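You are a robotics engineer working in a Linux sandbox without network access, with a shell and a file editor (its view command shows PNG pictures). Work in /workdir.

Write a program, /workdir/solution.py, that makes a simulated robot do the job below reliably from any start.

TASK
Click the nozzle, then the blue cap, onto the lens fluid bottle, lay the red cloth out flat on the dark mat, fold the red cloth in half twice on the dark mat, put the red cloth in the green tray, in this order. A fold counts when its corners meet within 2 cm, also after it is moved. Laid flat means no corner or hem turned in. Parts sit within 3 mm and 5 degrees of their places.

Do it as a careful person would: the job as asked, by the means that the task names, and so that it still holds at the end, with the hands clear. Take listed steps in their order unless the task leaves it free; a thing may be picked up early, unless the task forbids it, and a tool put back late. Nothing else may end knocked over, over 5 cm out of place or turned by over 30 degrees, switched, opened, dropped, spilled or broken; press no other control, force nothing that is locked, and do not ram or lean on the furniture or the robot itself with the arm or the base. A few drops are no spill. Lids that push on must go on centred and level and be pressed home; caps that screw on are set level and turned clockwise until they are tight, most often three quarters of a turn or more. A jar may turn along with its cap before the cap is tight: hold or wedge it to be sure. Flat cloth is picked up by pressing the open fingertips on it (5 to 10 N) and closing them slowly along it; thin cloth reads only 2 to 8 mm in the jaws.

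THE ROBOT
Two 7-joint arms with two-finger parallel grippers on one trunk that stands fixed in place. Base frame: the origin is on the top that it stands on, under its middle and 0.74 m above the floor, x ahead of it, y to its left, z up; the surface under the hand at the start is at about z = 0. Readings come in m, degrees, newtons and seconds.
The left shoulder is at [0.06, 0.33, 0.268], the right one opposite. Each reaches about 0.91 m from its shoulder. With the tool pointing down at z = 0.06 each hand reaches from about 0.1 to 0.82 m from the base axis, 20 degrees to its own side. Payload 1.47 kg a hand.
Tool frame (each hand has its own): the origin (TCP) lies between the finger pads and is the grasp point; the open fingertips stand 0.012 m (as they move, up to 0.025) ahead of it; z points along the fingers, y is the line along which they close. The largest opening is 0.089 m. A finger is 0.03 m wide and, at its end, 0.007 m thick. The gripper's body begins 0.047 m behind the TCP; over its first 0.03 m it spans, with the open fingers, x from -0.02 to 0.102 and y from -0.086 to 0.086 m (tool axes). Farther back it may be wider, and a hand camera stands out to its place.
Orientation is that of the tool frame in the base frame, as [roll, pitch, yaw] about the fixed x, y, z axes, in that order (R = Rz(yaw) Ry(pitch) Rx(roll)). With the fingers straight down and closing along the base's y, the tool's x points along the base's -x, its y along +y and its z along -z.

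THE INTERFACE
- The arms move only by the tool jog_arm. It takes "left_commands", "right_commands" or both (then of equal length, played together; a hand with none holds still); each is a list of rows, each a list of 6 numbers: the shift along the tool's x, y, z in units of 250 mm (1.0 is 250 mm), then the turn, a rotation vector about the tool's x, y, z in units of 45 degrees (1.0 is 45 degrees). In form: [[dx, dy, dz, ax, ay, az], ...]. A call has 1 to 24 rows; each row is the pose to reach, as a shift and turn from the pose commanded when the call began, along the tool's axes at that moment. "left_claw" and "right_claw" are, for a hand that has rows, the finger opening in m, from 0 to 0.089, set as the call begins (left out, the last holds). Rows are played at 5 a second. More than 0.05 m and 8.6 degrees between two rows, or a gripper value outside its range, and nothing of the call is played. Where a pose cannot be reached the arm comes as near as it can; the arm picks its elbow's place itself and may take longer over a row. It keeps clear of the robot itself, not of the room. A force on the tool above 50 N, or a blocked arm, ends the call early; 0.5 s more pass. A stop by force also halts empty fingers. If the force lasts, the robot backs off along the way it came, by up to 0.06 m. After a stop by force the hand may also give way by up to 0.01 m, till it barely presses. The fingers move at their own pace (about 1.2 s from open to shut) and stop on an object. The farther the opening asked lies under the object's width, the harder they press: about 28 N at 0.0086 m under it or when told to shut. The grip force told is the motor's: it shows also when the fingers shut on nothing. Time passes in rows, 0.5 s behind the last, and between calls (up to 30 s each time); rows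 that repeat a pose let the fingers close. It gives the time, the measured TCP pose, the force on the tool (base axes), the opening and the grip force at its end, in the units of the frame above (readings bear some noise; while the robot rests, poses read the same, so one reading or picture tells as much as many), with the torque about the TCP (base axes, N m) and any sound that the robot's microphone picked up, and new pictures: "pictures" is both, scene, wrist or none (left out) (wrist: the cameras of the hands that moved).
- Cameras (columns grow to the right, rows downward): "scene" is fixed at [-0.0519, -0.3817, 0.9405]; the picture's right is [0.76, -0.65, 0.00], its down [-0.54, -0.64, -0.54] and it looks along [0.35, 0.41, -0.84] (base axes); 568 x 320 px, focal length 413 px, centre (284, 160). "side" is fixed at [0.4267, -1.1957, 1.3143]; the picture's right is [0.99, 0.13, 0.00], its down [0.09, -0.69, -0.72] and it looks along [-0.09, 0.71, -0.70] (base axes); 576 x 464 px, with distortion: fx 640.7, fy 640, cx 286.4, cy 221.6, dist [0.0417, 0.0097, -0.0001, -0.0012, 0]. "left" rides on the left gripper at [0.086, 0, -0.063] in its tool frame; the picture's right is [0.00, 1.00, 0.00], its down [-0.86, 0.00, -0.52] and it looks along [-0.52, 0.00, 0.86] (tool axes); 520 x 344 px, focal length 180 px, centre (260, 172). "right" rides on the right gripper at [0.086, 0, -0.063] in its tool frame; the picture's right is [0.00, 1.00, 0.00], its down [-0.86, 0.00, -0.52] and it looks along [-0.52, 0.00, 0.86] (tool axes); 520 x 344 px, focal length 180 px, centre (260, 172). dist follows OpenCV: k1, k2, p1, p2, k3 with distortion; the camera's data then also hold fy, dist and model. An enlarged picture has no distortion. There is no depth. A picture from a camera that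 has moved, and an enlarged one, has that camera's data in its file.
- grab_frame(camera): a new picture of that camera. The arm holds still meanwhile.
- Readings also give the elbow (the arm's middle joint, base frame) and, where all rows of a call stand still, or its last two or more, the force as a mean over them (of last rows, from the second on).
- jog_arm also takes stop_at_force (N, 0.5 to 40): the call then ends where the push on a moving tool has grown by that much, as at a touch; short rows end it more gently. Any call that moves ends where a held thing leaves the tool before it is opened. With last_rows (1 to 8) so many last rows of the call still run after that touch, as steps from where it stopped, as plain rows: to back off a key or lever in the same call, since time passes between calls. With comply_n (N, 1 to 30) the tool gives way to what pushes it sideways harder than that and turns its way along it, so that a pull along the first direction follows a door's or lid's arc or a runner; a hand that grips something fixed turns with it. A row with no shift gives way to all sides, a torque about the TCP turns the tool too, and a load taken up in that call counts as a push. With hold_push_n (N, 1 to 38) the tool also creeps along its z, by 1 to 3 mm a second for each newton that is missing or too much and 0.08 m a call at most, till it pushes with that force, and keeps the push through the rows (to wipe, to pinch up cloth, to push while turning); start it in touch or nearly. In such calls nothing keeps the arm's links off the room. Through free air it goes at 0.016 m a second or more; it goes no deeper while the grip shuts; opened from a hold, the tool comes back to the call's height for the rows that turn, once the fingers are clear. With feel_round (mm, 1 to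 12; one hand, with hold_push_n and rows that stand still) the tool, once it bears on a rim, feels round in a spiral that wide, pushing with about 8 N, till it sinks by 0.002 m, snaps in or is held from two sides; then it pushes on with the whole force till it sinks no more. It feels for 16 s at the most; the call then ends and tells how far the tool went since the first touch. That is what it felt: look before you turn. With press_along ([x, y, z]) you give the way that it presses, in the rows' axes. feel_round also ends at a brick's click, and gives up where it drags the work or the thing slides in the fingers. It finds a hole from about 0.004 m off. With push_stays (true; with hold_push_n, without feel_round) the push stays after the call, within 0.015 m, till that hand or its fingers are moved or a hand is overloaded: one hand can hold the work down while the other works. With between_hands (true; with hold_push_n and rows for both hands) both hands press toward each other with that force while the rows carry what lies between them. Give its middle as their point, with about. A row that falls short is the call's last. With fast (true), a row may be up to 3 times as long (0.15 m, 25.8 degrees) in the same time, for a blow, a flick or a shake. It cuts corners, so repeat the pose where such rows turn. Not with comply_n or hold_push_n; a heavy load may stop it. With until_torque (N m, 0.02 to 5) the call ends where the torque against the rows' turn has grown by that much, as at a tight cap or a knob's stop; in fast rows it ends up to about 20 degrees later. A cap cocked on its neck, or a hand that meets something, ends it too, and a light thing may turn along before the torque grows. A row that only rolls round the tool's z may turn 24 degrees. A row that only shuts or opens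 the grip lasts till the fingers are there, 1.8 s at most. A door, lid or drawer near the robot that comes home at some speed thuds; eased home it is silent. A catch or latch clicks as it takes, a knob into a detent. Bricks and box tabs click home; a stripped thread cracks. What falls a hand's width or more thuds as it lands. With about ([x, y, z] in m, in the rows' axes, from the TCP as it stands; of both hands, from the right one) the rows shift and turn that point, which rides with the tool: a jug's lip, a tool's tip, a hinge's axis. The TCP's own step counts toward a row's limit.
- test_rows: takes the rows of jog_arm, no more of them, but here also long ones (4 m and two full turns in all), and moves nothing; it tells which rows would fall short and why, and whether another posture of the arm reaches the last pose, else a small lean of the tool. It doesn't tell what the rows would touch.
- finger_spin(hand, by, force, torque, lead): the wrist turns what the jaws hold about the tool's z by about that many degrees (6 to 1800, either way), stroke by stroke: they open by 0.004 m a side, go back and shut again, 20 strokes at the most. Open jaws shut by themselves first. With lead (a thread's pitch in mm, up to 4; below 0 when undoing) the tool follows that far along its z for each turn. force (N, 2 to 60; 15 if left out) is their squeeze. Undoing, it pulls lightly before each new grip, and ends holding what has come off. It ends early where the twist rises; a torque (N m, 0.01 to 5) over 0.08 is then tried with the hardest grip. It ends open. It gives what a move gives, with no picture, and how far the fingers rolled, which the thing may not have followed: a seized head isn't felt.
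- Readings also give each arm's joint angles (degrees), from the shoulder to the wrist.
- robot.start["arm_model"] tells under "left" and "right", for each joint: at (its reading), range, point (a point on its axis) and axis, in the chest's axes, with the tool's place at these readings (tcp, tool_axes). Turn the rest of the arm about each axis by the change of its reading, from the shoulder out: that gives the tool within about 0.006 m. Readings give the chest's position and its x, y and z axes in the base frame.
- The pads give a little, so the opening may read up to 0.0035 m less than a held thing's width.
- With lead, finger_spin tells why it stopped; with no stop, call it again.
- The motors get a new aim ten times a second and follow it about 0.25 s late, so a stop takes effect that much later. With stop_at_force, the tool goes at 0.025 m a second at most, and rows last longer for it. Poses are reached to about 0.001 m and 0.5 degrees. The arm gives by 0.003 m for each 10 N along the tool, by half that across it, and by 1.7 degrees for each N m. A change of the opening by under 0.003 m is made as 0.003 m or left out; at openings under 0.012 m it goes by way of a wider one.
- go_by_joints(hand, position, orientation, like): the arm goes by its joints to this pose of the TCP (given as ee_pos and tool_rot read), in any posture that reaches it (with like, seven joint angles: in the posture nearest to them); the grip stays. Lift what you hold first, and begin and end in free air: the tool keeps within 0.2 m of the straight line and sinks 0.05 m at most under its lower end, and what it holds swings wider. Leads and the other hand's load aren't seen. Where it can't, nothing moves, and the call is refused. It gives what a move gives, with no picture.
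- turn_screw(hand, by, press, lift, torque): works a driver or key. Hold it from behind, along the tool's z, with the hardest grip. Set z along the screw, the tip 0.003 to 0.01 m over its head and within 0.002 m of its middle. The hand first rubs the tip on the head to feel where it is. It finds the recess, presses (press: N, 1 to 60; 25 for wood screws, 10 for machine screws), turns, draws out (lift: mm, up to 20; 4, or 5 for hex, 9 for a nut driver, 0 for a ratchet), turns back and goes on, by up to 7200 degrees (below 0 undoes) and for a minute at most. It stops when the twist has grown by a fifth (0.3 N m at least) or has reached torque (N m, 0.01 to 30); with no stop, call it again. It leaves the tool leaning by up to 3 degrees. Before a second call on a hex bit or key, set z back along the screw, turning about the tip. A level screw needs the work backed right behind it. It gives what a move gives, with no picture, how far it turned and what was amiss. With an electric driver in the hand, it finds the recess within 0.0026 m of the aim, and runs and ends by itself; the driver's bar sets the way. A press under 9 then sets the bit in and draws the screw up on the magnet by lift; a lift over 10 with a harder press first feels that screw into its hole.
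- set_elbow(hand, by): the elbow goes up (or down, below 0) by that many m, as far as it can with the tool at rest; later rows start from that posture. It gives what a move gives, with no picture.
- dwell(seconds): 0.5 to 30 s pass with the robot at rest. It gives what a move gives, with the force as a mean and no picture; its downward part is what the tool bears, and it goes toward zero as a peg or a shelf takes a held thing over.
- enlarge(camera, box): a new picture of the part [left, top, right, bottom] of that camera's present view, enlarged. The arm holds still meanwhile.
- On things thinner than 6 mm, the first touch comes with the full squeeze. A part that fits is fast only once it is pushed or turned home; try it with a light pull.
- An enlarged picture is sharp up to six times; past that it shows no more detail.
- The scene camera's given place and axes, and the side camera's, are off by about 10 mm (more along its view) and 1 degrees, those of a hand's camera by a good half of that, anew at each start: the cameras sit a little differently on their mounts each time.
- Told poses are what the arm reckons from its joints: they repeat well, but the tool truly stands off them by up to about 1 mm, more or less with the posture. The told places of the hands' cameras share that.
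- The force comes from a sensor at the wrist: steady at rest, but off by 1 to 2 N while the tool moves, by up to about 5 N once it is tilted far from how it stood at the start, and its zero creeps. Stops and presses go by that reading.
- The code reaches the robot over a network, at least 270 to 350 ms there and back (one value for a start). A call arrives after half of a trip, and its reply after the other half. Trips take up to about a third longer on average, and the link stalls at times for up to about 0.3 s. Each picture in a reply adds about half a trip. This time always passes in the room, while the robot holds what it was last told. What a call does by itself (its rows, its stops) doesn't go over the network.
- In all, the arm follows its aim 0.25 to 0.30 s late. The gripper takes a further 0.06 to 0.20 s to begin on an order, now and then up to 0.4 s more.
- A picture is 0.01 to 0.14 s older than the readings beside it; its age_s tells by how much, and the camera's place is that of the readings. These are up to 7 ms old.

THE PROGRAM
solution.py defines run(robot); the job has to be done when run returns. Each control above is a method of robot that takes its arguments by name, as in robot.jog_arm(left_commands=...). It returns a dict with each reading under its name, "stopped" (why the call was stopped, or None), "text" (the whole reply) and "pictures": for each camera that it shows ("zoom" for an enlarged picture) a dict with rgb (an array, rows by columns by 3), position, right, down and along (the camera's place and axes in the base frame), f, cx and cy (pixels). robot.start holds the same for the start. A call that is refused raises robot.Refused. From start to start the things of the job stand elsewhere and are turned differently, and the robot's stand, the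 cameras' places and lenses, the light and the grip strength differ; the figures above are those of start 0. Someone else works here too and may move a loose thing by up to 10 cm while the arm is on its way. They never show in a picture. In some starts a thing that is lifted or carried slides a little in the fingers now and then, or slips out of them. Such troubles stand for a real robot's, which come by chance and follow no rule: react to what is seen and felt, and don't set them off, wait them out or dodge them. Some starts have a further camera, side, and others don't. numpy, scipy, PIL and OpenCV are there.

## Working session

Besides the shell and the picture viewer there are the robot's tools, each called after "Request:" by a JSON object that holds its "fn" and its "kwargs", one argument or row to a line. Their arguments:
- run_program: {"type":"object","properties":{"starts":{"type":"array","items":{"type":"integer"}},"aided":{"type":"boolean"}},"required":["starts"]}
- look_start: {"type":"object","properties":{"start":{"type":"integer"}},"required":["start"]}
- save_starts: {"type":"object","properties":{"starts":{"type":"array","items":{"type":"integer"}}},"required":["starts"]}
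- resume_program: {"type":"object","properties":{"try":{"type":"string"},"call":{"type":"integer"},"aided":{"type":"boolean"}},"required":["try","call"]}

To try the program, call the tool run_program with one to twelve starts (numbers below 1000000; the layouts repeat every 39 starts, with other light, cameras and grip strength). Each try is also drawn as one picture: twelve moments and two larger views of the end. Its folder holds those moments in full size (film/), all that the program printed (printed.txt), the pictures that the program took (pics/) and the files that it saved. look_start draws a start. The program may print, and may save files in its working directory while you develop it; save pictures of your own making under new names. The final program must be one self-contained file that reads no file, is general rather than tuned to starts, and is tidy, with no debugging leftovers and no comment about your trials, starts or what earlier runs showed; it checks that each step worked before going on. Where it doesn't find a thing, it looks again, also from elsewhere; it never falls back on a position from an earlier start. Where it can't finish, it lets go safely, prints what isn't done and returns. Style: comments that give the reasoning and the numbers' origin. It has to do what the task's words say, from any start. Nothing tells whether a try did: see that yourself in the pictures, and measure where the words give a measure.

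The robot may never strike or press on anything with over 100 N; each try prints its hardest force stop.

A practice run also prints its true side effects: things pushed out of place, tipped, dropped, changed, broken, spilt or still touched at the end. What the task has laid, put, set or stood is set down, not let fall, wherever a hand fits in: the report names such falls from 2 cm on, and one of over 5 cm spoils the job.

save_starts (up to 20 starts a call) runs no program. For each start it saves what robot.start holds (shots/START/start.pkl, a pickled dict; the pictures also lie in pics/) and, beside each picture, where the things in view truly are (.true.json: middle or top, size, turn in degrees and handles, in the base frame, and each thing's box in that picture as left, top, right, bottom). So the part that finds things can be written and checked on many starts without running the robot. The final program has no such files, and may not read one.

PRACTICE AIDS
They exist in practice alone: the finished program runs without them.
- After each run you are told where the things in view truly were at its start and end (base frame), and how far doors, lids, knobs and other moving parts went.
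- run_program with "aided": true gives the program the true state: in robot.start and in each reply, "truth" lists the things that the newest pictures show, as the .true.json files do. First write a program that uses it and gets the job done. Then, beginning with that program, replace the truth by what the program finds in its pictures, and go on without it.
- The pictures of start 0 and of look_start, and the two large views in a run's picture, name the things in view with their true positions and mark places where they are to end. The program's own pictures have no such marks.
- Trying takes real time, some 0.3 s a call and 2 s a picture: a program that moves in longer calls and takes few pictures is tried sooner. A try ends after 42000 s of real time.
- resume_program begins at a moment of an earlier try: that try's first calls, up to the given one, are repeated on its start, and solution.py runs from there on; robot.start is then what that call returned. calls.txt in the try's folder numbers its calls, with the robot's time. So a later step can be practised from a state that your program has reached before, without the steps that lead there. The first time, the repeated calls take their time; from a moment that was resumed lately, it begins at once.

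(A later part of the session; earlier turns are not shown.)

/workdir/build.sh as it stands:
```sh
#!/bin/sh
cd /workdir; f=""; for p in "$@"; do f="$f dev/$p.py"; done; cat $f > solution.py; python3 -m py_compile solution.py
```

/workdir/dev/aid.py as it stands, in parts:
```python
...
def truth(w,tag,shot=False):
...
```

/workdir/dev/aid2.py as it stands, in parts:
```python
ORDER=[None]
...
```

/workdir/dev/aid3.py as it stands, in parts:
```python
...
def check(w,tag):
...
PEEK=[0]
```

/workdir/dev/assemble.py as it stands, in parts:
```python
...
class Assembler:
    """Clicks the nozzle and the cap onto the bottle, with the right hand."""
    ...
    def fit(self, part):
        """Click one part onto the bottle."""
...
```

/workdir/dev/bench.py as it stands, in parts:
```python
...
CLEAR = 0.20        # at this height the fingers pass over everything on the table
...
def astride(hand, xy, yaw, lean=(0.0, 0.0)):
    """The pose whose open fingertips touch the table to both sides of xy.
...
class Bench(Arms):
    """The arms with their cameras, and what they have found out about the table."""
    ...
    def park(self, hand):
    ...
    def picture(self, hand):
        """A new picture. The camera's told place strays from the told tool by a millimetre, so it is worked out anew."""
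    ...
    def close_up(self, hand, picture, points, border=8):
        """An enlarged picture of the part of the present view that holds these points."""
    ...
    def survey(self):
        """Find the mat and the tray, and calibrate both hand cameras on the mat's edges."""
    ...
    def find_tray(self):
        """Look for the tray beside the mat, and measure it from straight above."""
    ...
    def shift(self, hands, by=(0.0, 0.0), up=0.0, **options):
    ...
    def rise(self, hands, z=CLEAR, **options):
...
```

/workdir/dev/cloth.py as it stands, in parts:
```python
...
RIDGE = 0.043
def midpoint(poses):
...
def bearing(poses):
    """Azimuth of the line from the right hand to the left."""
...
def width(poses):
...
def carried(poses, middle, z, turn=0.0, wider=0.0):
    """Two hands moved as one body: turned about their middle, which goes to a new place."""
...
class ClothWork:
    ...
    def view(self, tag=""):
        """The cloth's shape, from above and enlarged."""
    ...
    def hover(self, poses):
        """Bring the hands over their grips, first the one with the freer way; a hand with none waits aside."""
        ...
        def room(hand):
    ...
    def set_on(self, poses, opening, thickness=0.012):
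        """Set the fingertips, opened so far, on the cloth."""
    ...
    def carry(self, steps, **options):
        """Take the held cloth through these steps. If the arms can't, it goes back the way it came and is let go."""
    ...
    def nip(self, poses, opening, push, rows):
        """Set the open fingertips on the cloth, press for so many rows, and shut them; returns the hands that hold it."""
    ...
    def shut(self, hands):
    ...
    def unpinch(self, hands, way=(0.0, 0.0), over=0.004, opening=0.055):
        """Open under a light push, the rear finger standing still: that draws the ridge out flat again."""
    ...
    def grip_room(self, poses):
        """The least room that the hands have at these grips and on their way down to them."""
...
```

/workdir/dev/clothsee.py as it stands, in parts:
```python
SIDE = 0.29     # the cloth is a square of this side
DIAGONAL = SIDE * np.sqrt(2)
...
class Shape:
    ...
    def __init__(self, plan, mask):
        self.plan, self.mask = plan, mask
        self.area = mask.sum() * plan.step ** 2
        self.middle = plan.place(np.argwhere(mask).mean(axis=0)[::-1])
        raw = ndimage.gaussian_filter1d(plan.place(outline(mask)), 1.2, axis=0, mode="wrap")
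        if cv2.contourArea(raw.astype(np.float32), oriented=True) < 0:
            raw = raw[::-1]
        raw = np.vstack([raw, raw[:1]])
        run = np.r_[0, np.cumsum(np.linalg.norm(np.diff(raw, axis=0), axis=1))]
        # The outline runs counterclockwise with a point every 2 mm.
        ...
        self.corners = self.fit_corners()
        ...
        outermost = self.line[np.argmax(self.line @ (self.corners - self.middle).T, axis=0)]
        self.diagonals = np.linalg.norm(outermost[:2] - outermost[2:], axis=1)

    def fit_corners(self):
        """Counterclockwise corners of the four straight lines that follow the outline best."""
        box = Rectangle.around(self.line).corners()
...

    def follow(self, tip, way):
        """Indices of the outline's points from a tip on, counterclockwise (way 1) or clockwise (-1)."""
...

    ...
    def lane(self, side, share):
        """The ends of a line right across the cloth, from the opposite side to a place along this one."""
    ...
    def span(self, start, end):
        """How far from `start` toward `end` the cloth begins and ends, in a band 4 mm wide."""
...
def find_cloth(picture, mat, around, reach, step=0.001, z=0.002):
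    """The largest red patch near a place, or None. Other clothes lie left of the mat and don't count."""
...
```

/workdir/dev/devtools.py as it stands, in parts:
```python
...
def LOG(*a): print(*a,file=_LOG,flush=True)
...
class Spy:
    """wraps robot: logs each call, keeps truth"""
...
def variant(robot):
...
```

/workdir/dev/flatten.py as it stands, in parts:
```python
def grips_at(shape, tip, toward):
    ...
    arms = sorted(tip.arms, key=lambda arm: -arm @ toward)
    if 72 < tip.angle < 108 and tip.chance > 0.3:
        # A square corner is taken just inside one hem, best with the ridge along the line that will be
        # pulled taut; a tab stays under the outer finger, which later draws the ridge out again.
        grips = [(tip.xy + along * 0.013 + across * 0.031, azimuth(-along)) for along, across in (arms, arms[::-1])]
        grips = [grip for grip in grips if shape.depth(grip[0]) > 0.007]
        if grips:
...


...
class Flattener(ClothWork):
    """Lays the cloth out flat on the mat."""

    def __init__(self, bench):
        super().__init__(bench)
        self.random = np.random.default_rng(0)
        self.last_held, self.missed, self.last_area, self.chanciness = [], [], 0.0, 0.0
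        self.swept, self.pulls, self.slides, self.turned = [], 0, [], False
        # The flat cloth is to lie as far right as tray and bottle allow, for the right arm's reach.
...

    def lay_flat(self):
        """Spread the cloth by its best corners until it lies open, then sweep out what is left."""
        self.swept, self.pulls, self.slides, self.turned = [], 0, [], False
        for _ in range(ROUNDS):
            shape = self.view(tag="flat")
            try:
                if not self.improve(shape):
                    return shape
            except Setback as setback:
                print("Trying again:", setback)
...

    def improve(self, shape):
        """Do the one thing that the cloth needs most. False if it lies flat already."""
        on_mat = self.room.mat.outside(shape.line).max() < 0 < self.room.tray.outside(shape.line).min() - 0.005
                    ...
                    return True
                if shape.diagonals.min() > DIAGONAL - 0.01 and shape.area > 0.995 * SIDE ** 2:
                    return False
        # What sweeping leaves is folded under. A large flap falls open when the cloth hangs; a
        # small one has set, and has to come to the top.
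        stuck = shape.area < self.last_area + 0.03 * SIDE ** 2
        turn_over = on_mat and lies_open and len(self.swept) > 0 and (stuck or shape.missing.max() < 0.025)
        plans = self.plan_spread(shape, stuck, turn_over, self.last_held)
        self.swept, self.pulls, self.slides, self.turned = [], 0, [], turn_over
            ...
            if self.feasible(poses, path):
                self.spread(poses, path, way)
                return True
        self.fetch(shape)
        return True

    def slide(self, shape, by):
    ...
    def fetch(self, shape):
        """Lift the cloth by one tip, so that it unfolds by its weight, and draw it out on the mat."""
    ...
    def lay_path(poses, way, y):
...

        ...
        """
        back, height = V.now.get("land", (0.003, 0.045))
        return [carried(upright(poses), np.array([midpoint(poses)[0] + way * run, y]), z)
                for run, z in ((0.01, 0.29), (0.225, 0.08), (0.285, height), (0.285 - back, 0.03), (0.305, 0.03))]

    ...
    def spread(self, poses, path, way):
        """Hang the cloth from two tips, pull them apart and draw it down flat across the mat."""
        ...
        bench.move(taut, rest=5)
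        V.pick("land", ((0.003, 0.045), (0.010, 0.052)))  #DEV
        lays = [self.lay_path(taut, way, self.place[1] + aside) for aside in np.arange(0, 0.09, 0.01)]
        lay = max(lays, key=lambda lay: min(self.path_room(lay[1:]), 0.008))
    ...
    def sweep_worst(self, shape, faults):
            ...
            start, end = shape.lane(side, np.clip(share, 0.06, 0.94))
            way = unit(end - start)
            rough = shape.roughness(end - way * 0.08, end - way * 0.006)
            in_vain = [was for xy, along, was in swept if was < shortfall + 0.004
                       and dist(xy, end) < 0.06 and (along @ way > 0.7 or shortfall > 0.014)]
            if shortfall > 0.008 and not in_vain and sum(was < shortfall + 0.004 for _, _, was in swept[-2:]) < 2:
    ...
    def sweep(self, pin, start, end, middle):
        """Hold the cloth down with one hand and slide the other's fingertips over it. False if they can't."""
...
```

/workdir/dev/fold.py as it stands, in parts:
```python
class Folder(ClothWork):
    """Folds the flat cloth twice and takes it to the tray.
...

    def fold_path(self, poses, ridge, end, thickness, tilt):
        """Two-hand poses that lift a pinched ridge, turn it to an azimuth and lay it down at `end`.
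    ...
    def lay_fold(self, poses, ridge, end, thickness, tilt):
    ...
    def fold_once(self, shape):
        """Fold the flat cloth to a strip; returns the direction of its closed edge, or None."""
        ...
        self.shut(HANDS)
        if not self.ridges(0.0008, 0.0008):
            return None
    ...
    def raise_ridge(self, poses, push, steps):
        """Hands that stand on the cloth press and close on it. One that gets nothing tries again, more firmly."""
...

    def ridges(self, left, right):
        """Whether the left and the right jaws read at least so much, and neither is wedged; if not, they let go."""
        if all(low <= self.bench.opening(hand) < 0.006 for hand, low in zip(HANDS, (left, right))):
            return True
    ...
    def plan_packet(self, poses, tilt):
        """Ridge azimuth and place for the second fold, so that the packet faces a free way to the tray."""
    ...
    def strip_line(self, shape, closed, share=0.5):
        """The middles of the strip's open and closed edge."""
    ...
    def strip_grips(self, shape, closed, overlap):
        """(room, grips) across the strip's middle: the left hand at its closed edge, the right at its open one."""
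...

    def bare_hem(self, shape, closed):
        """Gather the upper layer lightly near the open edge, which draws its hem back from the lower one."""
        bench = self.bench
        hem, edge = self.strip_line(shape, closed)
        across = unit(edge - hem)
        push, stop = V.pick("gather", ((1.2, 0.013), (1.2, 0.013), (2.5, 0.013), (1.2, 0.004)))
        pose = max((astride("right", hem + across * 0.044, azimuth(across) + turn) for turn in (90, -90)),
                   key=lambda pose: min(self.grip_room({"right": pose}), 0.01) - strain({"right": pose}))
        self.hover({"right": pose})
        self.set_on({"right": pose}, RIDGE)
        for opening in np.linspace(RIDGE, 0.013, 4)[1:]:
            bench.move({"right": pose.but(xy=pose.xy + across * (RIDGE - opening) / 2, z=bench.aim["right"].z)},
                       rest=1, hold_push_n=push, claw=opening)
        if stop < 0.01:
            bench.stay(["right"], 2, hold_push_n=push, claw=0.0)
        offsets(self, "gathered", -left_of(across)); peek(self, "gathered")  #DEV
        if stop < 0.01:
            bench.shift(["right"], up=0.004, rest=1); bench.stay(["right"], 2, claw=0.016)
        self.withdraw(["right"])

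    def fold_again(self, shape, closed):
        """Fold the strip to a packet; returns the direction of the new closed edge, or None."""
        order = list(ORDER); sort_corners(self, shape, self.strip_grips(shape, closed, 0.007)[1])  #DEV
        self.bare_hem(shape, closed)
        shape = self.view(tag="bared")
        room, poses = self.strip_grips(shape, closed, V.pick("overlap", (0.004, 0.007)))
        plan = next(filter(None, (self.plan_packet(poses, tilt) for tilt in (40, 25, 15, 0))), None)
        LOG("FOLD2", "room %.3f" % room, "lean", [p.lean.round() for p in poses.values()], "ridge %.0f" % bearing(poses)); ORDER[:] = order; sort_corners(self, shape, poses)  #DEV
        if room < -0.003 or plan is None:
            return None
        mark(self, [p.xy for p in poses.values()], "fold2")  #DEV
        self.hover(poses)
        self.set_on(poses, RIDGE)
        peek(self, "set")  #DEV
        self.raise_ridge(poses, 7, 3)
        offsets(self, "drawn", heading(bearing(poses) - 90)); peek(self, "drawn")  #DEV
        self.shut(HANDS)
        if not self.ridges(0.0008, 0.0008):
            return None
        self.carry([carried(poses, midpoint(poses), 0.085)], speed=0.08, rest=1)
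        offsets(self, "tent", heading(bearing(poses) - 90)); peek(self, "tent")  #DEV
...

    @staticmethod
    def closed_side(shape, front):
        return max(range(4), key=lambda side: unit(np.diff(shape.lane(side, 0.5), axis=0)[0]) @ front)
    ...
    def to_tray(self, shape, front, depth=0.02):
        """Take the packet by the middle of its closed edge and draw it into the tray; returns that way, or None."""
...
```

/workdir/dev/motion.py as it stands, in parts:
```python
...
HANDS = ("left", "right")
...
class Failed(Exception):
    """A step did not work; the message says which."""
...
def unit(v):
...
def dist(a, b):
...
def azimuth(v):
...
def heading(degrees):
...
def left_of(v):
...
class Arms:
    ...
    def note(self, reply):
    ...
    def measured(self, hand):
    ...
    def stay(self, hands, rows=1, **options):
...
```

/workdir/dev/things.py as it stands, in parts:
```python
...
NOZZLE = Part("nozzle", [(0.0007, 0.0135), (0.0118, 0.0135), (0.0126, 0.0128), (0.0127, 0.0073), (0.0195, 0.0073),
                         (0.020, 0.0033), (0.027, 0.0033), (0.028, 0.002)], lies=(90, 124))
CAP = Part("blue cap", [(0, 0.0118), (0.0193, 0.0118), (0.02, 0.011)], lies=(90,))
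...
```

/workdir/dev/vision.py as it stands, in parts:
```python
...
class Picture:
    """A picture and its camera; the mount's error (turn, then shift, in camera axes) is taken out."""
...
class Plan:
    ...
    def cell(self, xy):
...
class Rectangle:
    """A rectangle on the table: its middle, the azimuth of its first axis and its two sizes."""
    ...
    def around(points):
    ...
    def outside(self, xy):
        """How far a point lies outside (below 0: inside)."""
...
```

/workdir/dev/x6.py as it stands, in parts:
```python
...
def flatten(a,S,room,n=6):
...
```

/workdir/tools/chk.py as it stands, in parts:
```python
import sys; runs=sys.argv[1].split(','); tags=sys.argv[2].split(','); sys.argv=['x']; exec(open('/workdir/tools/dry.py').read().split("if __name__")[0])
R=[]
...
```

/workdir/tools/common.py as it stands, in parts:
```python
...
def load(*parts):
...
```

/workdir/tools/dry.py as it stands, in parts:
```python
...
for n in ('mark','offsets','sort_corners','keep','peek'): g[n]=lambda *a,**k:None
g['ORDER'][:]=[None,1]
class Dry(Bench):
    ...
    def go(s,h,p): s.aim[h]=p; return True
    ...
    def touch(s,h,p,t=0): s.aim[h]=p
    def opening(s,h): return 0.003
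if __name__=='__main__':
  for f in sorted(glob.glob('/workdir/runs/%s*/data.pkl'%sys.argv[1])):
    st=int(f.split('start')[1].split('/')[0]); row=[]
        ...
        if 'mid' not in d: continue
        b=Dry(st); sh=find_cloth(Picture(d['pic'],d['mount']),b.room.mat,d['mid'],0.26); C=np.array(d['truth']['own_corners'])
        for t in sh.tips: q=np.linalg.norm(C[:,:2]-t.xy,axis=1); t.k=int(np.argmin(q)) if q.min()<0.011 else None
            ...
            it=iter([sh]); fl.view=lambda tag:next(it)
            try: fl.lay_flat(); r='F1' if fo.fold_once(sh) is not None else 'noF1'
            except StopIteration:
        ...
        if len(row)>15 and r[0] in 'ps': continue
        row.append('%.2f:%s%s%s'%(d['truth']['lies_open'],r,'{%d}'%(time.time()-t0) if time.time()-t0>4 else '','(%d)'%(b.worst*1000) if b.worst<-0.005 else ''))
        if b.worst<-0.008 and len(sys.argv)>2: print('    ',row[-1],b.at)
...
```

View /workdir/views/s.png

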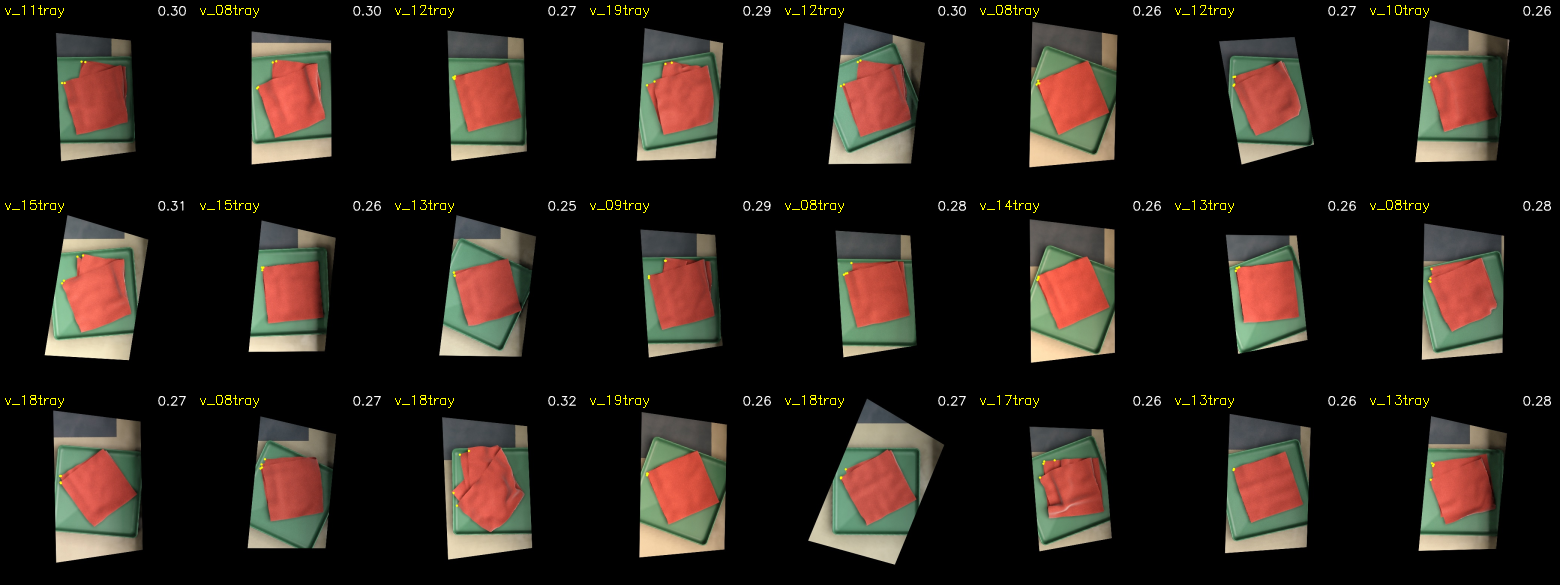

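```bash
cd /workdir && cat > tools/ff2.py <<'EOF'
import sys; runs=sys.argv[1].split(','); sys.argv=['x']; exec(open('/workdir/tools/dry.py').read().split("if __name__")[0])
R=[]
for f in sorted(sum((glob.glob('/workdir/runs/%s*/data.pkl'%r) for r in runs),[])):
  st=int(f.split('start')[1].split('/')[0]); b=Dry(st); fl=Flattener(b); D_=[d for d in pickle.load(open(f,'rb')) if 'mid' in d]
  for d,nx in zip(D_,D_[1:]+[None]):
    if d['tag']!='flat' or d['truth']['lies_open']<.93: continue
    sh=find_cloth(Picture(d['pic'],d['mount']),b.room.mat,d['mid'],0.26); C=np.array(d['truth']['own_corners'])
    D=np.array([dist(C[i,:2],C[j,:2]) for i,j in ((0,1),(1,2),(2,3),(3,0),(0,2),(1,3))])
    P=sh.line[np.argmax(sh.line@(sh.corners-sh.middle).T,axis=0)]
    err=np.array([np.linalg.norm(C[:,:2]-p,axis=1).min() for p in P]); sides=np.linalg.norm(P-np.roll(P,1,0),axis=1)
    F=lambda sh_:[SIDE-np.ptp(sh.span(*sh.lane(s,x))) for s in range(2) for x in sh_]
    R.append(dict(run=f[14:17],st=st,n=d['n'],open=d['truth']['lies_open'],D=D,z=C[:,2].max(),err=err.max(),area=sh.area/SIDE**2,f02=max(F((.02,.98))),f04=max(F((.04,.96))),f06=max(F((.06,.94))),mid=max(F((.5,))),miss=sh.missing.max(),side=sides.min(),diag=sh.diagonals.min(),dd=np.ptp(sh.diagonals),acc=nx is not None and nx['tag']!='flat'))
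pickle.dump(R,open('/tmp/ff.pkl','wb')); print(len(R))
EOF
python3 tools/ff2.py 044,045,046,047,048,049 && python3 - <<'EOF'
import pickle,numpy as np
R=pickle.load(open('/tmp/ff.pkl','rb'))
good=[r for r in R if r['D'][:4].min()>.282 and r['err']<.009]
bad=[r for r in R if r['err']>=.012]
print(len(good),len(bad),len(R))
for k in ('f02','f04','f06','mid','miss','side','diag','dd','area'):
    s=1 if k=='area' else 1000
    print(k,'good',(np.percentile([r[k] for r in good],[0,5,50,90,95,100])*s).round(3 if s==1 else 0),'bad',(np.percentile([r[k] for r in bad],[0,5,10,50,100])*s).round(3 if s==1 else 0))
print('false alarms'); 
for r in good:
    if r['f02']>.015: print(r['run'],r['st'],r['n'],r['open'],(r['D']*1000).round().astype(int),*['%s %.0f'%(k,r[k]*1000) for k in ('err','f02','f04','f06','mid','miss','side','diag')])
print('hidden')
for r in bad:
    if r['miss']<.013: print(r['run'],r['st'],r['n'],r['open'],(r['D']*1000).round().astype(int),*['%s %.0f'%(k,r[k]*1000) for k in ('z','err','f02','f04','f06','mid','miss','side','diag')],'%.3f'%r['area'],r['acc'])
EOF
```

```text
272
98 69 272
f02 good [-4. -3.  3.  7.  8. 13.] bad [ 0.  6.  8. 26. 62.]
f04 good [-5. -4.  2.  6.  7. 10.] bad [-1.  1.  3. 19. 51.]
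f06 good [-5. -4.  2.  5.  6. 11.] bad [-4. -3.  0. 16. 38.]
mid good [-5. -4.  1.  6.  8. 12.] bad [-4. -2. -1.  3. 16.]
miss good [1. 2. 5. 7. 8. 9.] bad [ 6.  7.  9. 13. 35.]
side good [277. 280. 285. 289. 290. 292.] bad [239. 245. 249. 266. 286.]
diag good [395. 396. 406. 411. 412. 414.] bad [366. 371. 374. 390. 410.]
dd good [ 0.  0.  5. 13. 15. 23.] bad [ 1.  3.  5. 16. 45.]
area good [0.977 0.987 1.014 1.034 1.039 1.047] bad [0.96  0.965 0.968 0.985 1.033]
false alarms
hidden
044 10 5 0.95 [271 264 278 288 394 384] z 26 err 15 f02 14 f04 6 f06 4 mid 5 miss 11 side 274 diag 394 1.004 False
044 10 6 0.96 [272 282 291 284 413 384] z 13 err 14 f02 12 f04 6 f06 3 mid 6 miss 10 side 273 diag 392 1.004 False
044 10 7 0.98 [278 282 292 290 415 392] z 12 err 14 f02 6 f04 1 f06 -3 mid 1 miss 11 side 277 diag 400 1.028 True
045 18 9 0.94 [292 286 267 268 411 374] z 1 err 27 f02 36 f04 30 f06 27 mid -1 miss 12 side 257 diag 386 0.992 False
045 18 10 0.95 [291 293 267 273 409 385] z 1 err 14 f02 27 f04 20 f06 16 mid 1 miss 11 side 267 diag 390 0.999 False
045 4 10 0.94 [288 281 244 291 376 403] z 5 err 19 f02 47 f04 24 f06 25 mid 5 miss 11 side 264 diag 389 0.965 False
046 19 9 0.96 [287 290 276 278 412 387] z 1 err 13 f02 12 f04 4 f06 1 mid 1 miss 12 side 271 diag 395 1.006 False
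046 19 10 0.96 [287 291 276 277 410 389] z 1 err 13 f02 10 f04 1 f06 0 mid 0 miss 9 side 273 diag 397 1.009 False
046 21 5 0.94 [290 293 253 288 386 408] z 3 err 12 f02 22 f04 22 f06 22 mid 12 miss 7 side 265 diag 395 0.982 False
046 25 4 0.93 [282 258 293 278 393 393] z 4 err 15 f02 27 f04 21 f06 16 mid 6 miss 12 side 259 diag 391 0.974 False
047 22 9 0.94 [279 235 291 297 375 402] z 1 err 20 f02 37 f04 35 f06 35 mid 4 miss 11 side 253 diag 393 0.984 False
047 22 10 0.94 [279 236 285 294 371 401] z 1 err 22 f02 32 f04 32 f06 34 mid 3 miss 8 side 256 diag 391 0.973 False
047 22 11 0.93 [280 235 284 294 370 401] z 1 err 22 f02 36 f04 32 f06 32 mid 2 miss 9 side 256 diag 392 0.976 False
047 7 8 0.94 [276 278 288 286 409 388] z 9 err 13 f02 8 f04 6 f06 6 mid 4 miss 11 side 278 diag 396 0.987 True
048 17 15 0.98 [296 294 277 279 412 398] z 18 err 14 f02 5 f04 1 f06 0 mid -2 miss 6 side 280 diag 408 1.029 False
048 17 16 0.97 [296 294 278 280 411 400] z 18 err 14 f02 4 f04 0 f06 -1 mid -3 miss 6 side 281 diag 410 1.033 True
048 17 25 0.96 [286 289 275 282 409 391] z 21 err 13 f02 0 f04 -1 f06 1 mid -2 miss 9 side 286 diag 405 1.032 False
048 18 21 0.93 [264 275 295 276 414 370] z 2 err 18 f02 12 f04 11 f06 10 mid 10 miss 8 side 274 diag 384 0.978 False
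048 18 22 0.94 [276 269 287 285 417 372] z 3 err 17 f02 14 f04 8 f06 1 mid 3 miss 9 side 268 diag 385 0.988 False
048 18 23 0.98 [278 274 294 292 417 388] z 2 err 16 f02 11 f04 6 f06 -3 mid -2 miss 11 side 274 diag 400 1.025 False
048 18 24 0.97 [279 275 293 292 413 392] z 1 err 15 f02 10 f04 6 f06 -3 mid -0 miss 13 side 274 diag 405 1.022 False
048 5 23 0.93 [279 276 273 277 400 381] z 25 err 15 f02 11 f04 10 f06 10 mid 7 miss 13 side 277 diag 395 0.980 False
048 5 34 0.95 [278 278 284 276 400 390] z 9 err 13 f02 8 f04 7 f06 8 mid 4 miss 12 side 276 diag 398 0.982 False
048 5 35 0.94 [280 278 286 273 400 390] z 10 err 13 f02 10 f04 8 f06 5 mid 3 miss 12 side 276 diag 399 0.990 False
048 9 4 0.95 [291 291 276 270 412 385] z 11 err 15 f02 23 f04 19 f06 21 mid 2 miss 7 side 262 diag 389 0.982 False
049 26 5 0.94 [273 273 283 288 404 385] z 5 err 12 f02 13 f04 3 f06 2 mid 7 miss 12 side 271 diag 393 0.982 False
049 26 6 0.94 [277 270 278 290 410 377] z 6 err 12 f02 11 f04 9 f06 5 mid 7 miss 10 side 277 diag 388 0.982 False
049 26 9 0.97 [282 275 289 292 412 393] z 4 err 12 f02 6 f04 3 f06 -2 mid 1 miss 11 side 279 diag 402 1.018 False
049 26 10 0.98 [283 276 291 292 411 397] z 4 err 12 f02 7 f04 0 f06 -4 mid -0 miss 12 side 275 diag 405 1.024 True
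049 6 5 0.94 [287 271 274 270 409 369] z 9 err 15 f02 14 f04 12 f06 11 mid 1 miss 9 side 273 diag 381 0.989 False
049 6 6 0.98 [291 278 279 275 412 381] z 9 err 14 f02 7 f04 6 f06 4 mid -4 miss 9 side 281 diag 394 1.022 False
```

```bash
cd /workdir && cp dev/fold.py dev/fold_v9.py && cp dev/flatten.py dev/flatten_v7.py && python3 - <<'EOF'
import re
def sub(f,a,b,n=1):
    s=open(f).read(); assert s.count(a)>=1,(f,a); open(f,'w').write(s.replace(a,b,n))
C='dev/clothsee.py'; F='dev/flatten.py'; O='dev/fold.py'
sub(C,"""        self.diagonals = np.linalg.norm(outermost[:2] - outermost[2:], axis=1)
""","""        self.diagonals = np.linalg.norm(outermost[:2] - outermost[2:], axis=1)
        self.hems = np.linalg.norm(np.roll(outermost, -1, axis=0) - outermost, axis=1)
        self.box = np.sort(Rectangle.around(self.line).size)
""")
sub(C,"""    def follow(self, tip, way):""",'''    def is_doubled(self):
        """Whether this is, roughly, the cloth folded once."""
        return 0.11 < self.box[0] < 0.19 and 0.25 < self.box[1] < 0.33 and self.area > 0.8 * self.box.prod()

    def is_strip(self):
        """Whether the cloth is folded once, neatly. Corners 2 cm apart make the strip 1 cm wider or longer."""
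        return 0.143 < self.box[0] < 0.1545 and 0.29 < self.box[1] < 0.3065

    def is_packet(self):
        """Whether the cloth is folded twice, neatly. A layer that is 2 cm off sticks out or leaves a corner bare."""
        return 0.1465 < self.box[0] and self.box[1] < 0.157 and self.missing.max() < 0.0085

    def follow(self, tip, way):''')
sub(F,"""    if 72 < tip.angle < 108 and tip.chance > 0.3:
""","""    if 72 < tip.angle < 108 and (tip.chance > 0.3 or shape.is_doubled()):
""")
sub(F,"""        grips = [(tip.xy + along * 0.013 + across * 0.031, azimuth(-along)) for along, across in (arms, arms[::-1])]
""","""        # So near the hems the jaws would take both layers of a doubled cloth; farther in they take the top one.
        inset = 0.016 * shape.is_doubled()
        grips = [(tip.xy + along * (0.013 + inset) + across * (0.031 + inset), azimuth(-along))
                 for along, across in (arms, arms[::-1])]
""")
sub(F,'''    def lay_flat(self):
        """Spread the cloth by its best corners until it lies open, then sweep out what is left."""
        self.swept, self.pulls, self.slides, self.turned = [], 0, [], False
        for _ in range(ROUNDS):
            shape = self.view(tag="flat")
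            try:
                if not self.improve(shape):
                    return shape
''','''    def lay_flat(self, folded=None):
        """Spread the cloth by its best corners until it lies open, then sweep out what is left.

        After a fold that failed, it is spread anew in any case, and not by the places given as folded.
        """
        self.swept, self.pulls, self.slides, self.turned = [], 0, [], False
        self.last_held, self.missed, self.last_area, self.chanciness = [], list(folded or []), 0.0, 0.0
        for count in range(self.ROUNDS):
            shape = self.view(tag="flat")
            try:
                if count == 0 and folded is not None:
                    self.hang_anew(shape, False, False)
                elif not self.improve(shape, 0.0001 * max(count - 15, 0)):
                    return shape
''')
sub(F,'''    """Lays the cloth out flat on the mat."""
''','''    """Lays the cloth out flat on the mat."""

    ROUNDS = 60
''')
sub(F,'''    def improve(self, shape):
        """Do the one thing that the cloth needs most. False if it lies flat already."""''','''    def improve(self, shape, slack):
        """Do the one thing that the cloth needs most. False if it lies flat already.

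        Creases add up with handling and shorten the cloth, so its measures may fall short by some slack.
        """''')
sub(F,'''                if shape.diagonals.min() > DIAGONAL - 0.01 and shape.area > 0.995 * SIDE ** 2:
                    return False
''','''                if shape.diagonals.min() > DIAGONAL - 0.01 - slack and shape.area > (SIDE - 0.0007 - slack) ** 2 \\
                        and shape.hems.min() > SIDE - 0.01 - slack and shape.missing.max() < 0.0095 + slack / 2:
                    return False
''')
sub(F,'''        turn_over = on_mat and lies_open and len(self.swept) > 0 and (stuck or shape.missing.max() < 0.025)
        plans =''','''        self.hang_anew(shape, stuck, on_mat and lies_open and len(self.swept) > 0 and (stuck or shape.missing.max() < 0.025))
        return True

    def hang_anew(self, shape, stuck, turn_over):
        """Spread the cloth by two tips, or if no two can be had, fetch it by one."""
        plans =''')
sub(F,'''                self.spread(poses, path, way)
                return True
        self.fetch(shape)
        return True
''','''                return self.spread(poses, path, way)
        self.fetch(shape)
''')
sub(F,'''            way = unit(end - start)
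            # The finger starts behind the free edge of anything that is folded back, and runs out past the hem.
            if self.sweep(start + way * 0.045, end - way * (min(shortfall, 0.09) + 0.035), start + way * (SIDE + 0.012), shape.middle):
''','''            way, length = unit(end - start), dist(start, end)
            # The finger starts behind the free edge of anything that is folded back, as far as the
            # 0.125 m between the hands allow, and runs out past the hem.
            pin = np.clip(length - 0.2, 0.022, 0.045)
            begin = max(length - shortfall - 0.035, pin + 0.125)
            if self.sweep(*(start + way * run for run in (pin, begin, min(SIDE + 0.012, length + 0.07))), shape.middle):
''')
sub(F,'''        back, height = V.now.get("land", (0.003, 0.045))
''','')
sub(F,"(0.285, height), (0.285 - back, 0.03)","(0.285, 0.045), (0.282, 0.03)")
sub(F,'''        V.pick("land", ((0.003, 0.045), (0.010, 0.052)))  #DEV
''','')

s=open(O).read()
a=s.index("    def bare_hem("); b=s.index("    @staticmethod\n    def closed_side")
s=s[:a]+'''    def bare_hem(self, shape, closed):
        """Pinch the upper layer alone and draw it back from the open edge, so that the lower hem lies bare."""
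        hem, edge = self.strip_line(shape, closed)
        across = unit(edge - hem)
        inset, back = V.now["bare"][:2]
        pose = max((astride("right", hem + across * inset, azimuth(across) + flip) for flip in (180, 0)),
                   key=lambda pose: min(self.grip_room({"right": pose}), 0.005))
        mark(self, [pose.xy], "bare")  #DEV
        self.hover({"right": pose})
        self.nip({"right": pose}, RIDGE, 6, 0)
        self.bench.shift(["right"], across * back, speed=0.04, rest=1)
        peek(self, "back")  #DEV
        self.unpinch(["right"], over=0.006, opening=RIDGE + 0.002)

    def fold_again(self, shape, closed):
        """Fold the strip to a packet; returns the direction of the new closed edge, or None."""
        room, poses = self.strip_grips(shape, closed, V.now["bare"][2])
        plan = next(filter(None, (self.plan_packet(poses, tilt) for tilt in (40, 25, 15, 0))), None)
        LOG("FOLD2", "room %.3f" % room, "lean", [p.lean.round() for p in poses.values()], "ridge %.0f" % bearing(poses)); sort_corners(self, shape, poses)  #DEV
        if room < -0.003 or plan is None:
            return None
        mark(self, [p.xy for p in poses.values()], "fold2")  #DEV
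        self.hover(poses)
        self.set_on(poses, RIDGE)
        peek(self, "set")  #DEV
        self.raise_ridge(poses, 7, 3)
        offsets(self, "drawn", heading(bearing(poses) - 90))  #DEV
        self.shut(HANDS)
        if not self.ridges():
            return None
        self.carry([carried(poses, midpoint(poses), 0.085)], speed=0.08, rest=1)
        offsets(self, "tent", heading(bearing(poses) - 90)); peek(self, "tent")  #DEV
        return self.lay_fold(poses, *plan)

    def fold_twice(self, shape):
        """Fold the flat cloth to a neat packet; returns its shape and the direction of its closed edge, or None."""
        self.folded = []
        closed = self.fold_once(shape)
        if closed is None:
            return None
        V.turn("bare", BARE)  #DEV
        for count in range(4):
            shape = self.view(tag="strip")
            side = self.closed_side(shape, closed)
            self.folded = list(np.roll(shape.corners, -side, axis=0)[:2])
            result(self, shape, "strip" if count == 0 else "bared")  #DEV
            if not (shape.is_doubled() if count else shape.is_strip()):
                return None
            if count == 0 and V.now["bare"][1]:
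                sort_corners(self, shape, self.strip_grips(shape, closed, 0.004)[1])  #DEV
                self.bare_hem(shape, closed)
                continue
            front = self.fold_again(shape, closed)
            if front is not None:
                shape, self.folded = self.view(tag="packet"), []
                result(self, shape, "packet")  #DEV
                return (shape, front) if shape.is_packet() else None
        return None

'''+s[b:]
s=s.replace('''    def ridges(self, left, right):
        """Whether the left and the right jaws read at least so much, and neither is wedged; if not, they let go."""
        if all(low <= self.bench.opening(hand) < 0.006 for hand, low in zip(HANDS, (left, right))):''','''    def ridges(self):
        """Whether both hands hold a ridge, with no cloth wedged flat across their jaws; if not, they let go."""
        if all(0.0008 <= self.bench.opening(hand) < 0.006 for hand in HANDS):''').replace("self.ridges(0.0008, 0.0008)","self.ridges()")
s=s.replace('''    def fold_path(self''','''    def __init__(self, bench):
        super().__init__(bench)
        self.folded = []    # the ends of the closed edge, while the cloth lies as a strip

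    def fold_path(self''',1)
s+='''
    def stow(self, shape, front):
        """Put the packet in the tray. True if it lies there, still neat."""
        self.bench.find_tray()
        for depth in (0.02, 0.026, 0.032):
            way = self.to_tray(shape, front, depth)
            shape = self.view(tag="tray" if way is not None else "packet")
            if way is not None:
                result(self, shape, "tray")  #DEV
                return shape.is_packet() and self.room.tray.outside(shape.line).max() < 0.005
            if not shape.is_packet():
                break
        return False
'''
open(O,'w').write(s)
EOF
cat > dev/main.py <<'EOF'


def cloth_into_tray(bench, done):
    """Lay the cloth flat, fold it and stow it. A fold that comes out askew is opened and made anew."""
    flattener, folder, folded = Flattener(bench), Folder(bench), None
    for _ in range(10):
        del done[2:]
        shape = flattener.lay_flat(folded)
        done.append(STEPS[2])
        result(folder, shape, "flat")  #DEV
        try:
            packet = folder.fold_twice(shape)
            if packet is not None and again(bench): packet = None  #DEV
            if packet is not None:
                done.append(STEPS[3])
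                if folder.stow(*packet):
                    return done.append(STEPS[4])
        except Setback as setback:
            print("Trying again:", setback)
        folded = folder.folded
    raise Failed("the cloth's corners would not meet")


def clear_hands(bench):
    """Set down whatever a hand still holds, and take both hands up and aside."""
    for hand in HANDS:
        try:
            if 0.0006 < bench.opening(hand) < 0.03:
                bench.touch(hand, bench.aim[hand])
                bench.stay([hand], 2, claw=0.045)
            bench.rise([hand], max(CLEAR, bench.aim[hand].z))
        except bench.robot.Refused as refusal:
            print(f"The {hand} hand can't rise: {refusal}")
    for hand in HANDS:
        bench.park(hand)


STEPS = ("click the nozzle onto the bottle", "click the blue cap on", "lay the cloth out flat",
         "fold the cloth twice", "put the cloth in the tray")


def run(robot):
    robot = Spy(robot)  #DEV
    bench, done = Bench(robot), []
    try:
        bench.survey()
        assembler = Assembler(bench)
        for part, step in zip((NOZZLE, CAP), STEPS):
            if skip_assembly(bench): done.append(step); continue  #DEV
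            assembler.fit(part)
            check(assembler, "DONE")  #DEV
            done.append(step)
        # The search for the cloth begins on the right hand's side of the table.
        bench.room.things["cloth"] = bench.room.mat.middle + (-0.1, -0.45)
        cloth_into_tray(bench, done)
    except (Failed, robot.Refused) as problem:
        print(f"Stopped: {problem}. Not done: {'; '.join(STEPS[len(done):])}.")
    except Exception: LOG("EXC", traceback.format_exc()); print("BUG")  #DEV
    clear_hands(bench)
    finish(bench)  #DEV
EOF
cat > dev/hooks.py <<'EOF'
# dev hooks (work with and without truth)
class Var:
    def __init__(s): s.rng=np.random.default_rng(0); s.now={}; s.k={}
    def pick(s,name,opts):
        v=opts[int(s.rng.integers(len(opts)))]; s.now[name]=v; LOG('PICK',name,v); return v
    def turn(s,name,opts):
        k=s.k[name]=s.k.get(name,s.seed)+1; s.now[name]=opts[k%len(opts)]; LOG('PICK',name,s.now[name]); OUT.append('<%s>'%'ABCDEFGH'[k%len(opts)]); return s.now[name]
V=Var(); DATA=[]; COUNT=[0]; OUT=[]; ORDER=[None,0,None]; PEEK=[0]; LASTFLAT=[0]
def spread_of(C): return max(dist(a,b) for a in C for b in C)
def aided(b): return 'red cloth' in b.robot.truth
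def skip_assembly(b):
    V.seed=SEEDS.get(variant(b.robot),variant(b.robot)); V.rng=np.random.default_rng(variant(b.robot)); LOG('VARIANT',variant(b.robot))
    if ASSEMBLE or not aided(b): return False
    b.room.things['bottle']=np.array(b.robot.truth['lens fluid bottle']['centre'][:2]); return True
def again(b): return aided(b) and b.reading['time']<AGAIN_UNTIL
def finish(b): pickle.dump(DATA,open('data.pkl','wb')); print(*OUT,'t%.0f'%b.reading['time'])
def result(w,sh,tag):
    if tag=='flat': OUT.append('| flat%d'%(COUNT[0]-LASTFLAT[0])); LOG('STAGE flat'); return
    LASTFLAT[0]=COUNT[0]; ok=sh.is_strip() if tag=='strip' else sh.is_doubled() if tag=='bared' else sh.is_packet(); sp=-1
    if aided(w.bench): D=sorted(dist(sh.C[i],sh.C[j]) for i in range(4) for j in range(i)); sp=1000*(D[1] if tag in('strip','bared') else D[-1])
    LOG('STAGE',tag,'spread %.0f'%sp,ok,'box',(sh.box*1000).round(1),'miss %.1f'%(1000*sh.missing.max())); OUT.append('%s%.0f%s'%(tag[0].upper(),sp,'' if ok else '!'))
def label(w,sh,pic,hand,tag):
    b=w.bench; COUNT[0]+=1; t=b.robot.truth.get('red cloth') or dict(own_corners=np.zeros((4,3)),lies_open=0,top_z=0); C=np.array(t['own_corners'])
    for tip in sh.tips:
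        d=np.linalg.norm(C[:,:2]-tip.xy,axis=1); tip.k=int(np.argmin(d)) if d.min()<0.011 else None
    LOG('LOOK',COUNT[0],tag,'call',b.robot.n,'t',b.reading['time'],'area %.3f'%(sh.area/SIDE**2),'open',t['lies_open'],'top',t['top_z'],'sides',(sh.sides*1000).round(),'miss',(sh.missing*1000).round(),'d',[round(dist(C[i],C[j])*1000) for i,j in ((0,1),(1,2),(2,3),(3,0),(0,2),(1,3))],[(tp.k,round(tp.angle)) for tp in sh.tips],'hems',(sh.hems*1000).round())
    DATA.append(dict(tag=tag,n=COUNT[0],pic=pic.data,mount=b.mounts[hand],truth=t,mid=sh.middle))
    im=np.ascontiguousarray(np.clip(sh.plan.rgb,0,255).astype(np.uint8)[::-1,:,::-1]); w=V; w.im=im; w.plan=sh.plan; w.name=f'v_{COUNT[0]:02d}{tag}.jpg'; sh.C=C
    for q in C: x,y=sh.plan.cell(q[:2]).astype(int); cv2.circle(im,(x,len(im)-1-y),3,(0,255,255),-1)
    cv2.putText(im,'%.2f'%(t['lies_open'] or sh.area/.296**2),(420,40),0,1.1,(255,255,255),2); cv2.imwrite(w.name,im)
    if tag=='flat' and b.reading['time']>UNTIL: raise Failed('time')
def mark(w,pts,note=''):
    w=V
    for p in pts: x,y=w.plan.cell(p).astype(int); cv2.circle(w.im,(x,len(w.im)-1-y),8,(255,255,0),2)
    cv2.putText(w.im,note,(10,505),0,1.1,(255,255,255),2); cv2.imwrite(w.name,w.im)
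def sort_corners(w,sh,poses):
    if not aided(w.bench): return
    u=heading(bearing(poses)); e=-left_of(u); C=sh.C[:,:2]-midpoint(poses)
    if width(poses)>0.2: ORDER[0]=ORDER[2]=sorted(range(4),key=lambda k:(C[k]@u<0,C[k]@e<0)); ORDER[1]=1   # frontL backL frontR backR
    else: bottom=(ORDER[2][0],ORDER[2][2]); ORDER[0]=sorted(range(4),key=lambda k:(C[k]@e<0,(k not in bottom)==(C[k]@e>0))); ORDER[1]=2
    LOG('OFF before',ORDER[1],'e',(C[ORDER[0]]@e*1000).round().astype(int).tolist(),'u',(C[ORDER[0]]@u*1000).round().astype(int).tolist())
def offsets(w,tag,way):
    b=w.bench
    if not aided(b): return
    b.note(b.robot.grab_frame(camera='scene')); t=b.robot.truth['red cloth']; C=np.array(t['own_corners'])[ORDER[0]]; P=C[:,:2]-(b.aim['right'].xy if tag[0]=='c' else midpoint(b.aim))
    sp=spread_of(C) if ORDER[1]==2 else max(dist(C[0],C[1]),dist(C[2],C[3]))
    LOG('OFF',tag,ORDER[1],'e',(P@way*1000).round().astype(int).tolist(),'u',(P@left_of(way)*1000).round().astype(int).tolist(),'z',(C[:,2]*1000).round().astype(int).tolist(),'top',t['top_z'],'spread',round(sp*1000))
def peek(w,tag,hand='right'):
    b=w.bench
    if not aided(b): return
    pic=b.picture(hand); pose=b.measured(hand)
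    box=pose.p+np.array(list(itertools.product((0.015,),(-0.055,0.055),(-0.012,0.075))))@pose.R.T
    z=b.close_up(hand,pic,box,0); PEEK[0]+=1; cv2.imwrite(f'p_{PEEK[0]:03d}_{tag}.jpg',z.rgb[:,:,::-1])
    DATA.append(dict(tag='peek_'+tag,n=PEEK[0],pic=z.data,mount=b.mounts[hand],truth=b.robot.truth['red cloth'],pose=(pose.p,pose.R)))
SEEDS={}; ASSEMBLE=False; AGAIN_UNTIL=0; UNTIL=1e9
EOF
cat > dev/r22.py <<'EOF'
BARE=((0,0,0.0035),(0.013,0.013,0.004),(0.04,0.013,0.004),(0.04,0.021,0.005))
AGAIN_UNTIL=800; UNTIL=960
EOF
./build.sh motion vision space clothsee things bench assemble cloth flatten fold main devtools hooks aid2 r22 && sed -i "s/g\['ORDER'\]\[:\]=\[None,1\]/g['V'].now['bare']=(0.04,0.013,0.004)/; s/fl.lay_flat(); r='F1'/fl.lay_flat(); r='F1'/" tools/dry.py && time python3 tools/dry.py 048 | cut -c1-700
```

```text
1 0.29:p3h 0.41:p21 0.86:SLIDE 0.93:sw 0.96:sw 0.98:F1 0.44:F2 0.44:pNN 0.50:p20 0.89:SLIDE 0.99:F1 0.52:F2 0.26:T 0.005 tilt 35 lean [ 0.0137 32.8836]
10 0.31:p3h(-16) 0.87:p01 0.92:SLIDE 0.97:sw 0.97:F1 0.47:F2 0.47:pNN 0.51:p32 0.48:p32 0.47:p13 0.48:pNN 0.49:p32 0.45:pNN 0.51:p32 0.46:pNN 0.50:p32 0.96:F1 0.51:F2 0.27:T 0.003 tilt 35 lean [15.2815 32.9799]
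13 0.31:p3h 0.51:p32 0.93:SLIDE 0.95:sw 0.95:sw 0.95:sw 0.95:sw 0.76:pNN(-5) 0.77:pNN(-5) 0.76:pNN(-5) 0.74:pNN 0.76:pNN 0.72:p0N 0.72:p0N 0.72:p0N 0.72:p0N
15 0.31:p3h 0.56:p32 0.90:SLIDE 0.97:SLIDE 0.97:sw 0.99:F1 0.42:F2 0.42:p02 0.48:p10 0.45:pNN 0.49:p10 0.45:pN3 0.75:pN3 0.85:sw 0.92:sw 0.89:SLIDE 0.89:SLIDE 0.90:SLIDE 0.90:SLIDE 0.87:SLIDE 0.88:SLIDE
17 0.30:p2h(-26) 0.41:pN3 0.85:sw 0.90:sw 0.90:sw 0.91:sw 0.89:sw 0.88:sw 0.85:SLIDE 0.87:SLIDE 0.87:SLIDE 0.91:sw 0.91:sw 0.94:sw 0.98:p10 0.97:F1 0.45:F2 0.98:F1 0.51:F2 0.30:T 0.006 tilt 35 lean [ 7.4466 33.371 ](-9)
18 0.31:p3h 0.49:p32 0.91:sw 0.93:sw 0.95:sw 0.96:sw 0.97:F1 0.45:F2 0.28:T 0.004 tilt 35 lean [ 1.3641 32.2345] 0.28:pNh 0.27:p2h 0.24:p2h 0.30:p0h 0.37:p3h 0.79:SLIDE 0.88:SLIDE 0.96:F1
2 0.29:p3h 0.70:p01 0.95:sw 0.94:sw 0.94:F1 0.45:F2 0.45:pNN 0.92:sw 0.96:F1 0.52:F2 0.27:T 0.003 tilt 35 lean [ 9.9791 32.0689] 0.27:pNh 0.33:p0h 0.53:p30 0.83:sw 0.87:sw 0.88:SLIDE 0.81:SLIDE 0.79:SLIDE
4 0.28:p3h 0.40:p30 0.92:sw 0.94:sw 0.93:sw 0.96:sw 0.98:F1 0.46:F2 0.46:pNN 0.50:p02 0.52:p12 0.50:p03 0.47:pNN 0.47:pNN 0.40:p02 0.53:p0N
5 0.28:p3h 0.38:p32 0.83:sw 0.88:sw 0.92:sw 0.92:sw 0.93:sw 0.94:sw 0.93:SLIDE 0.96:sw 0.96:sw 0.95:sw 0.95:sw 0.94:sw 0.81:sw 0.83:sw 0.83:SLIDE 0.85:SLIDE 0.90:SLIDE 0.89:SLIDE 0.87:SLIDE
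6 0.29:p3h 0.42:pN2 0.48:p32 0.91:sw 0.93:sw 0.96:sw 0.97:F1 0.46:F2 0.46:pNN 0.48:p02 0.97:F1 0.51:F2 0.27:T 0.004 tilt 20 lean [24.7603 18.2238] 0.27:pNh 0.41:p30 0.69:p01 0.95:F1 0.50:F2 0.27:T 0.004 tilt 0 lean [27.  0.] 0.81:SLIDE 0.84:SLIDE 0.85:SLIDE 0.80:SLIDE
8 0.31:p3h 0.46:p32 0.85:sw 0.88:sw 0.87:sw 0.89:sw 0.85:SLIDE 0.85:SLIDE 0.85:SLIDE 0.95:sw 0.96:sw 0.95:sw 0.98:sw 0.98:F1 0.45:F2 0.45:pNN 0.77:SLIDE
9 0.32:p3h 0.52:p32 0.90:SLIDE 0.95:sw 0.98:F1 0.46:F2 0.46:p20 0.44:p23 0.32:p13 0.39:pNN 0.43:p1N 0.47:p1N 0.37:p0h 0.65:p01 0.93:sw 0.93:sw 0.82:SLIDE 0.82:SLIDE
real	1m56.189s
user	1m56.027s
sys	0m1.504s
```

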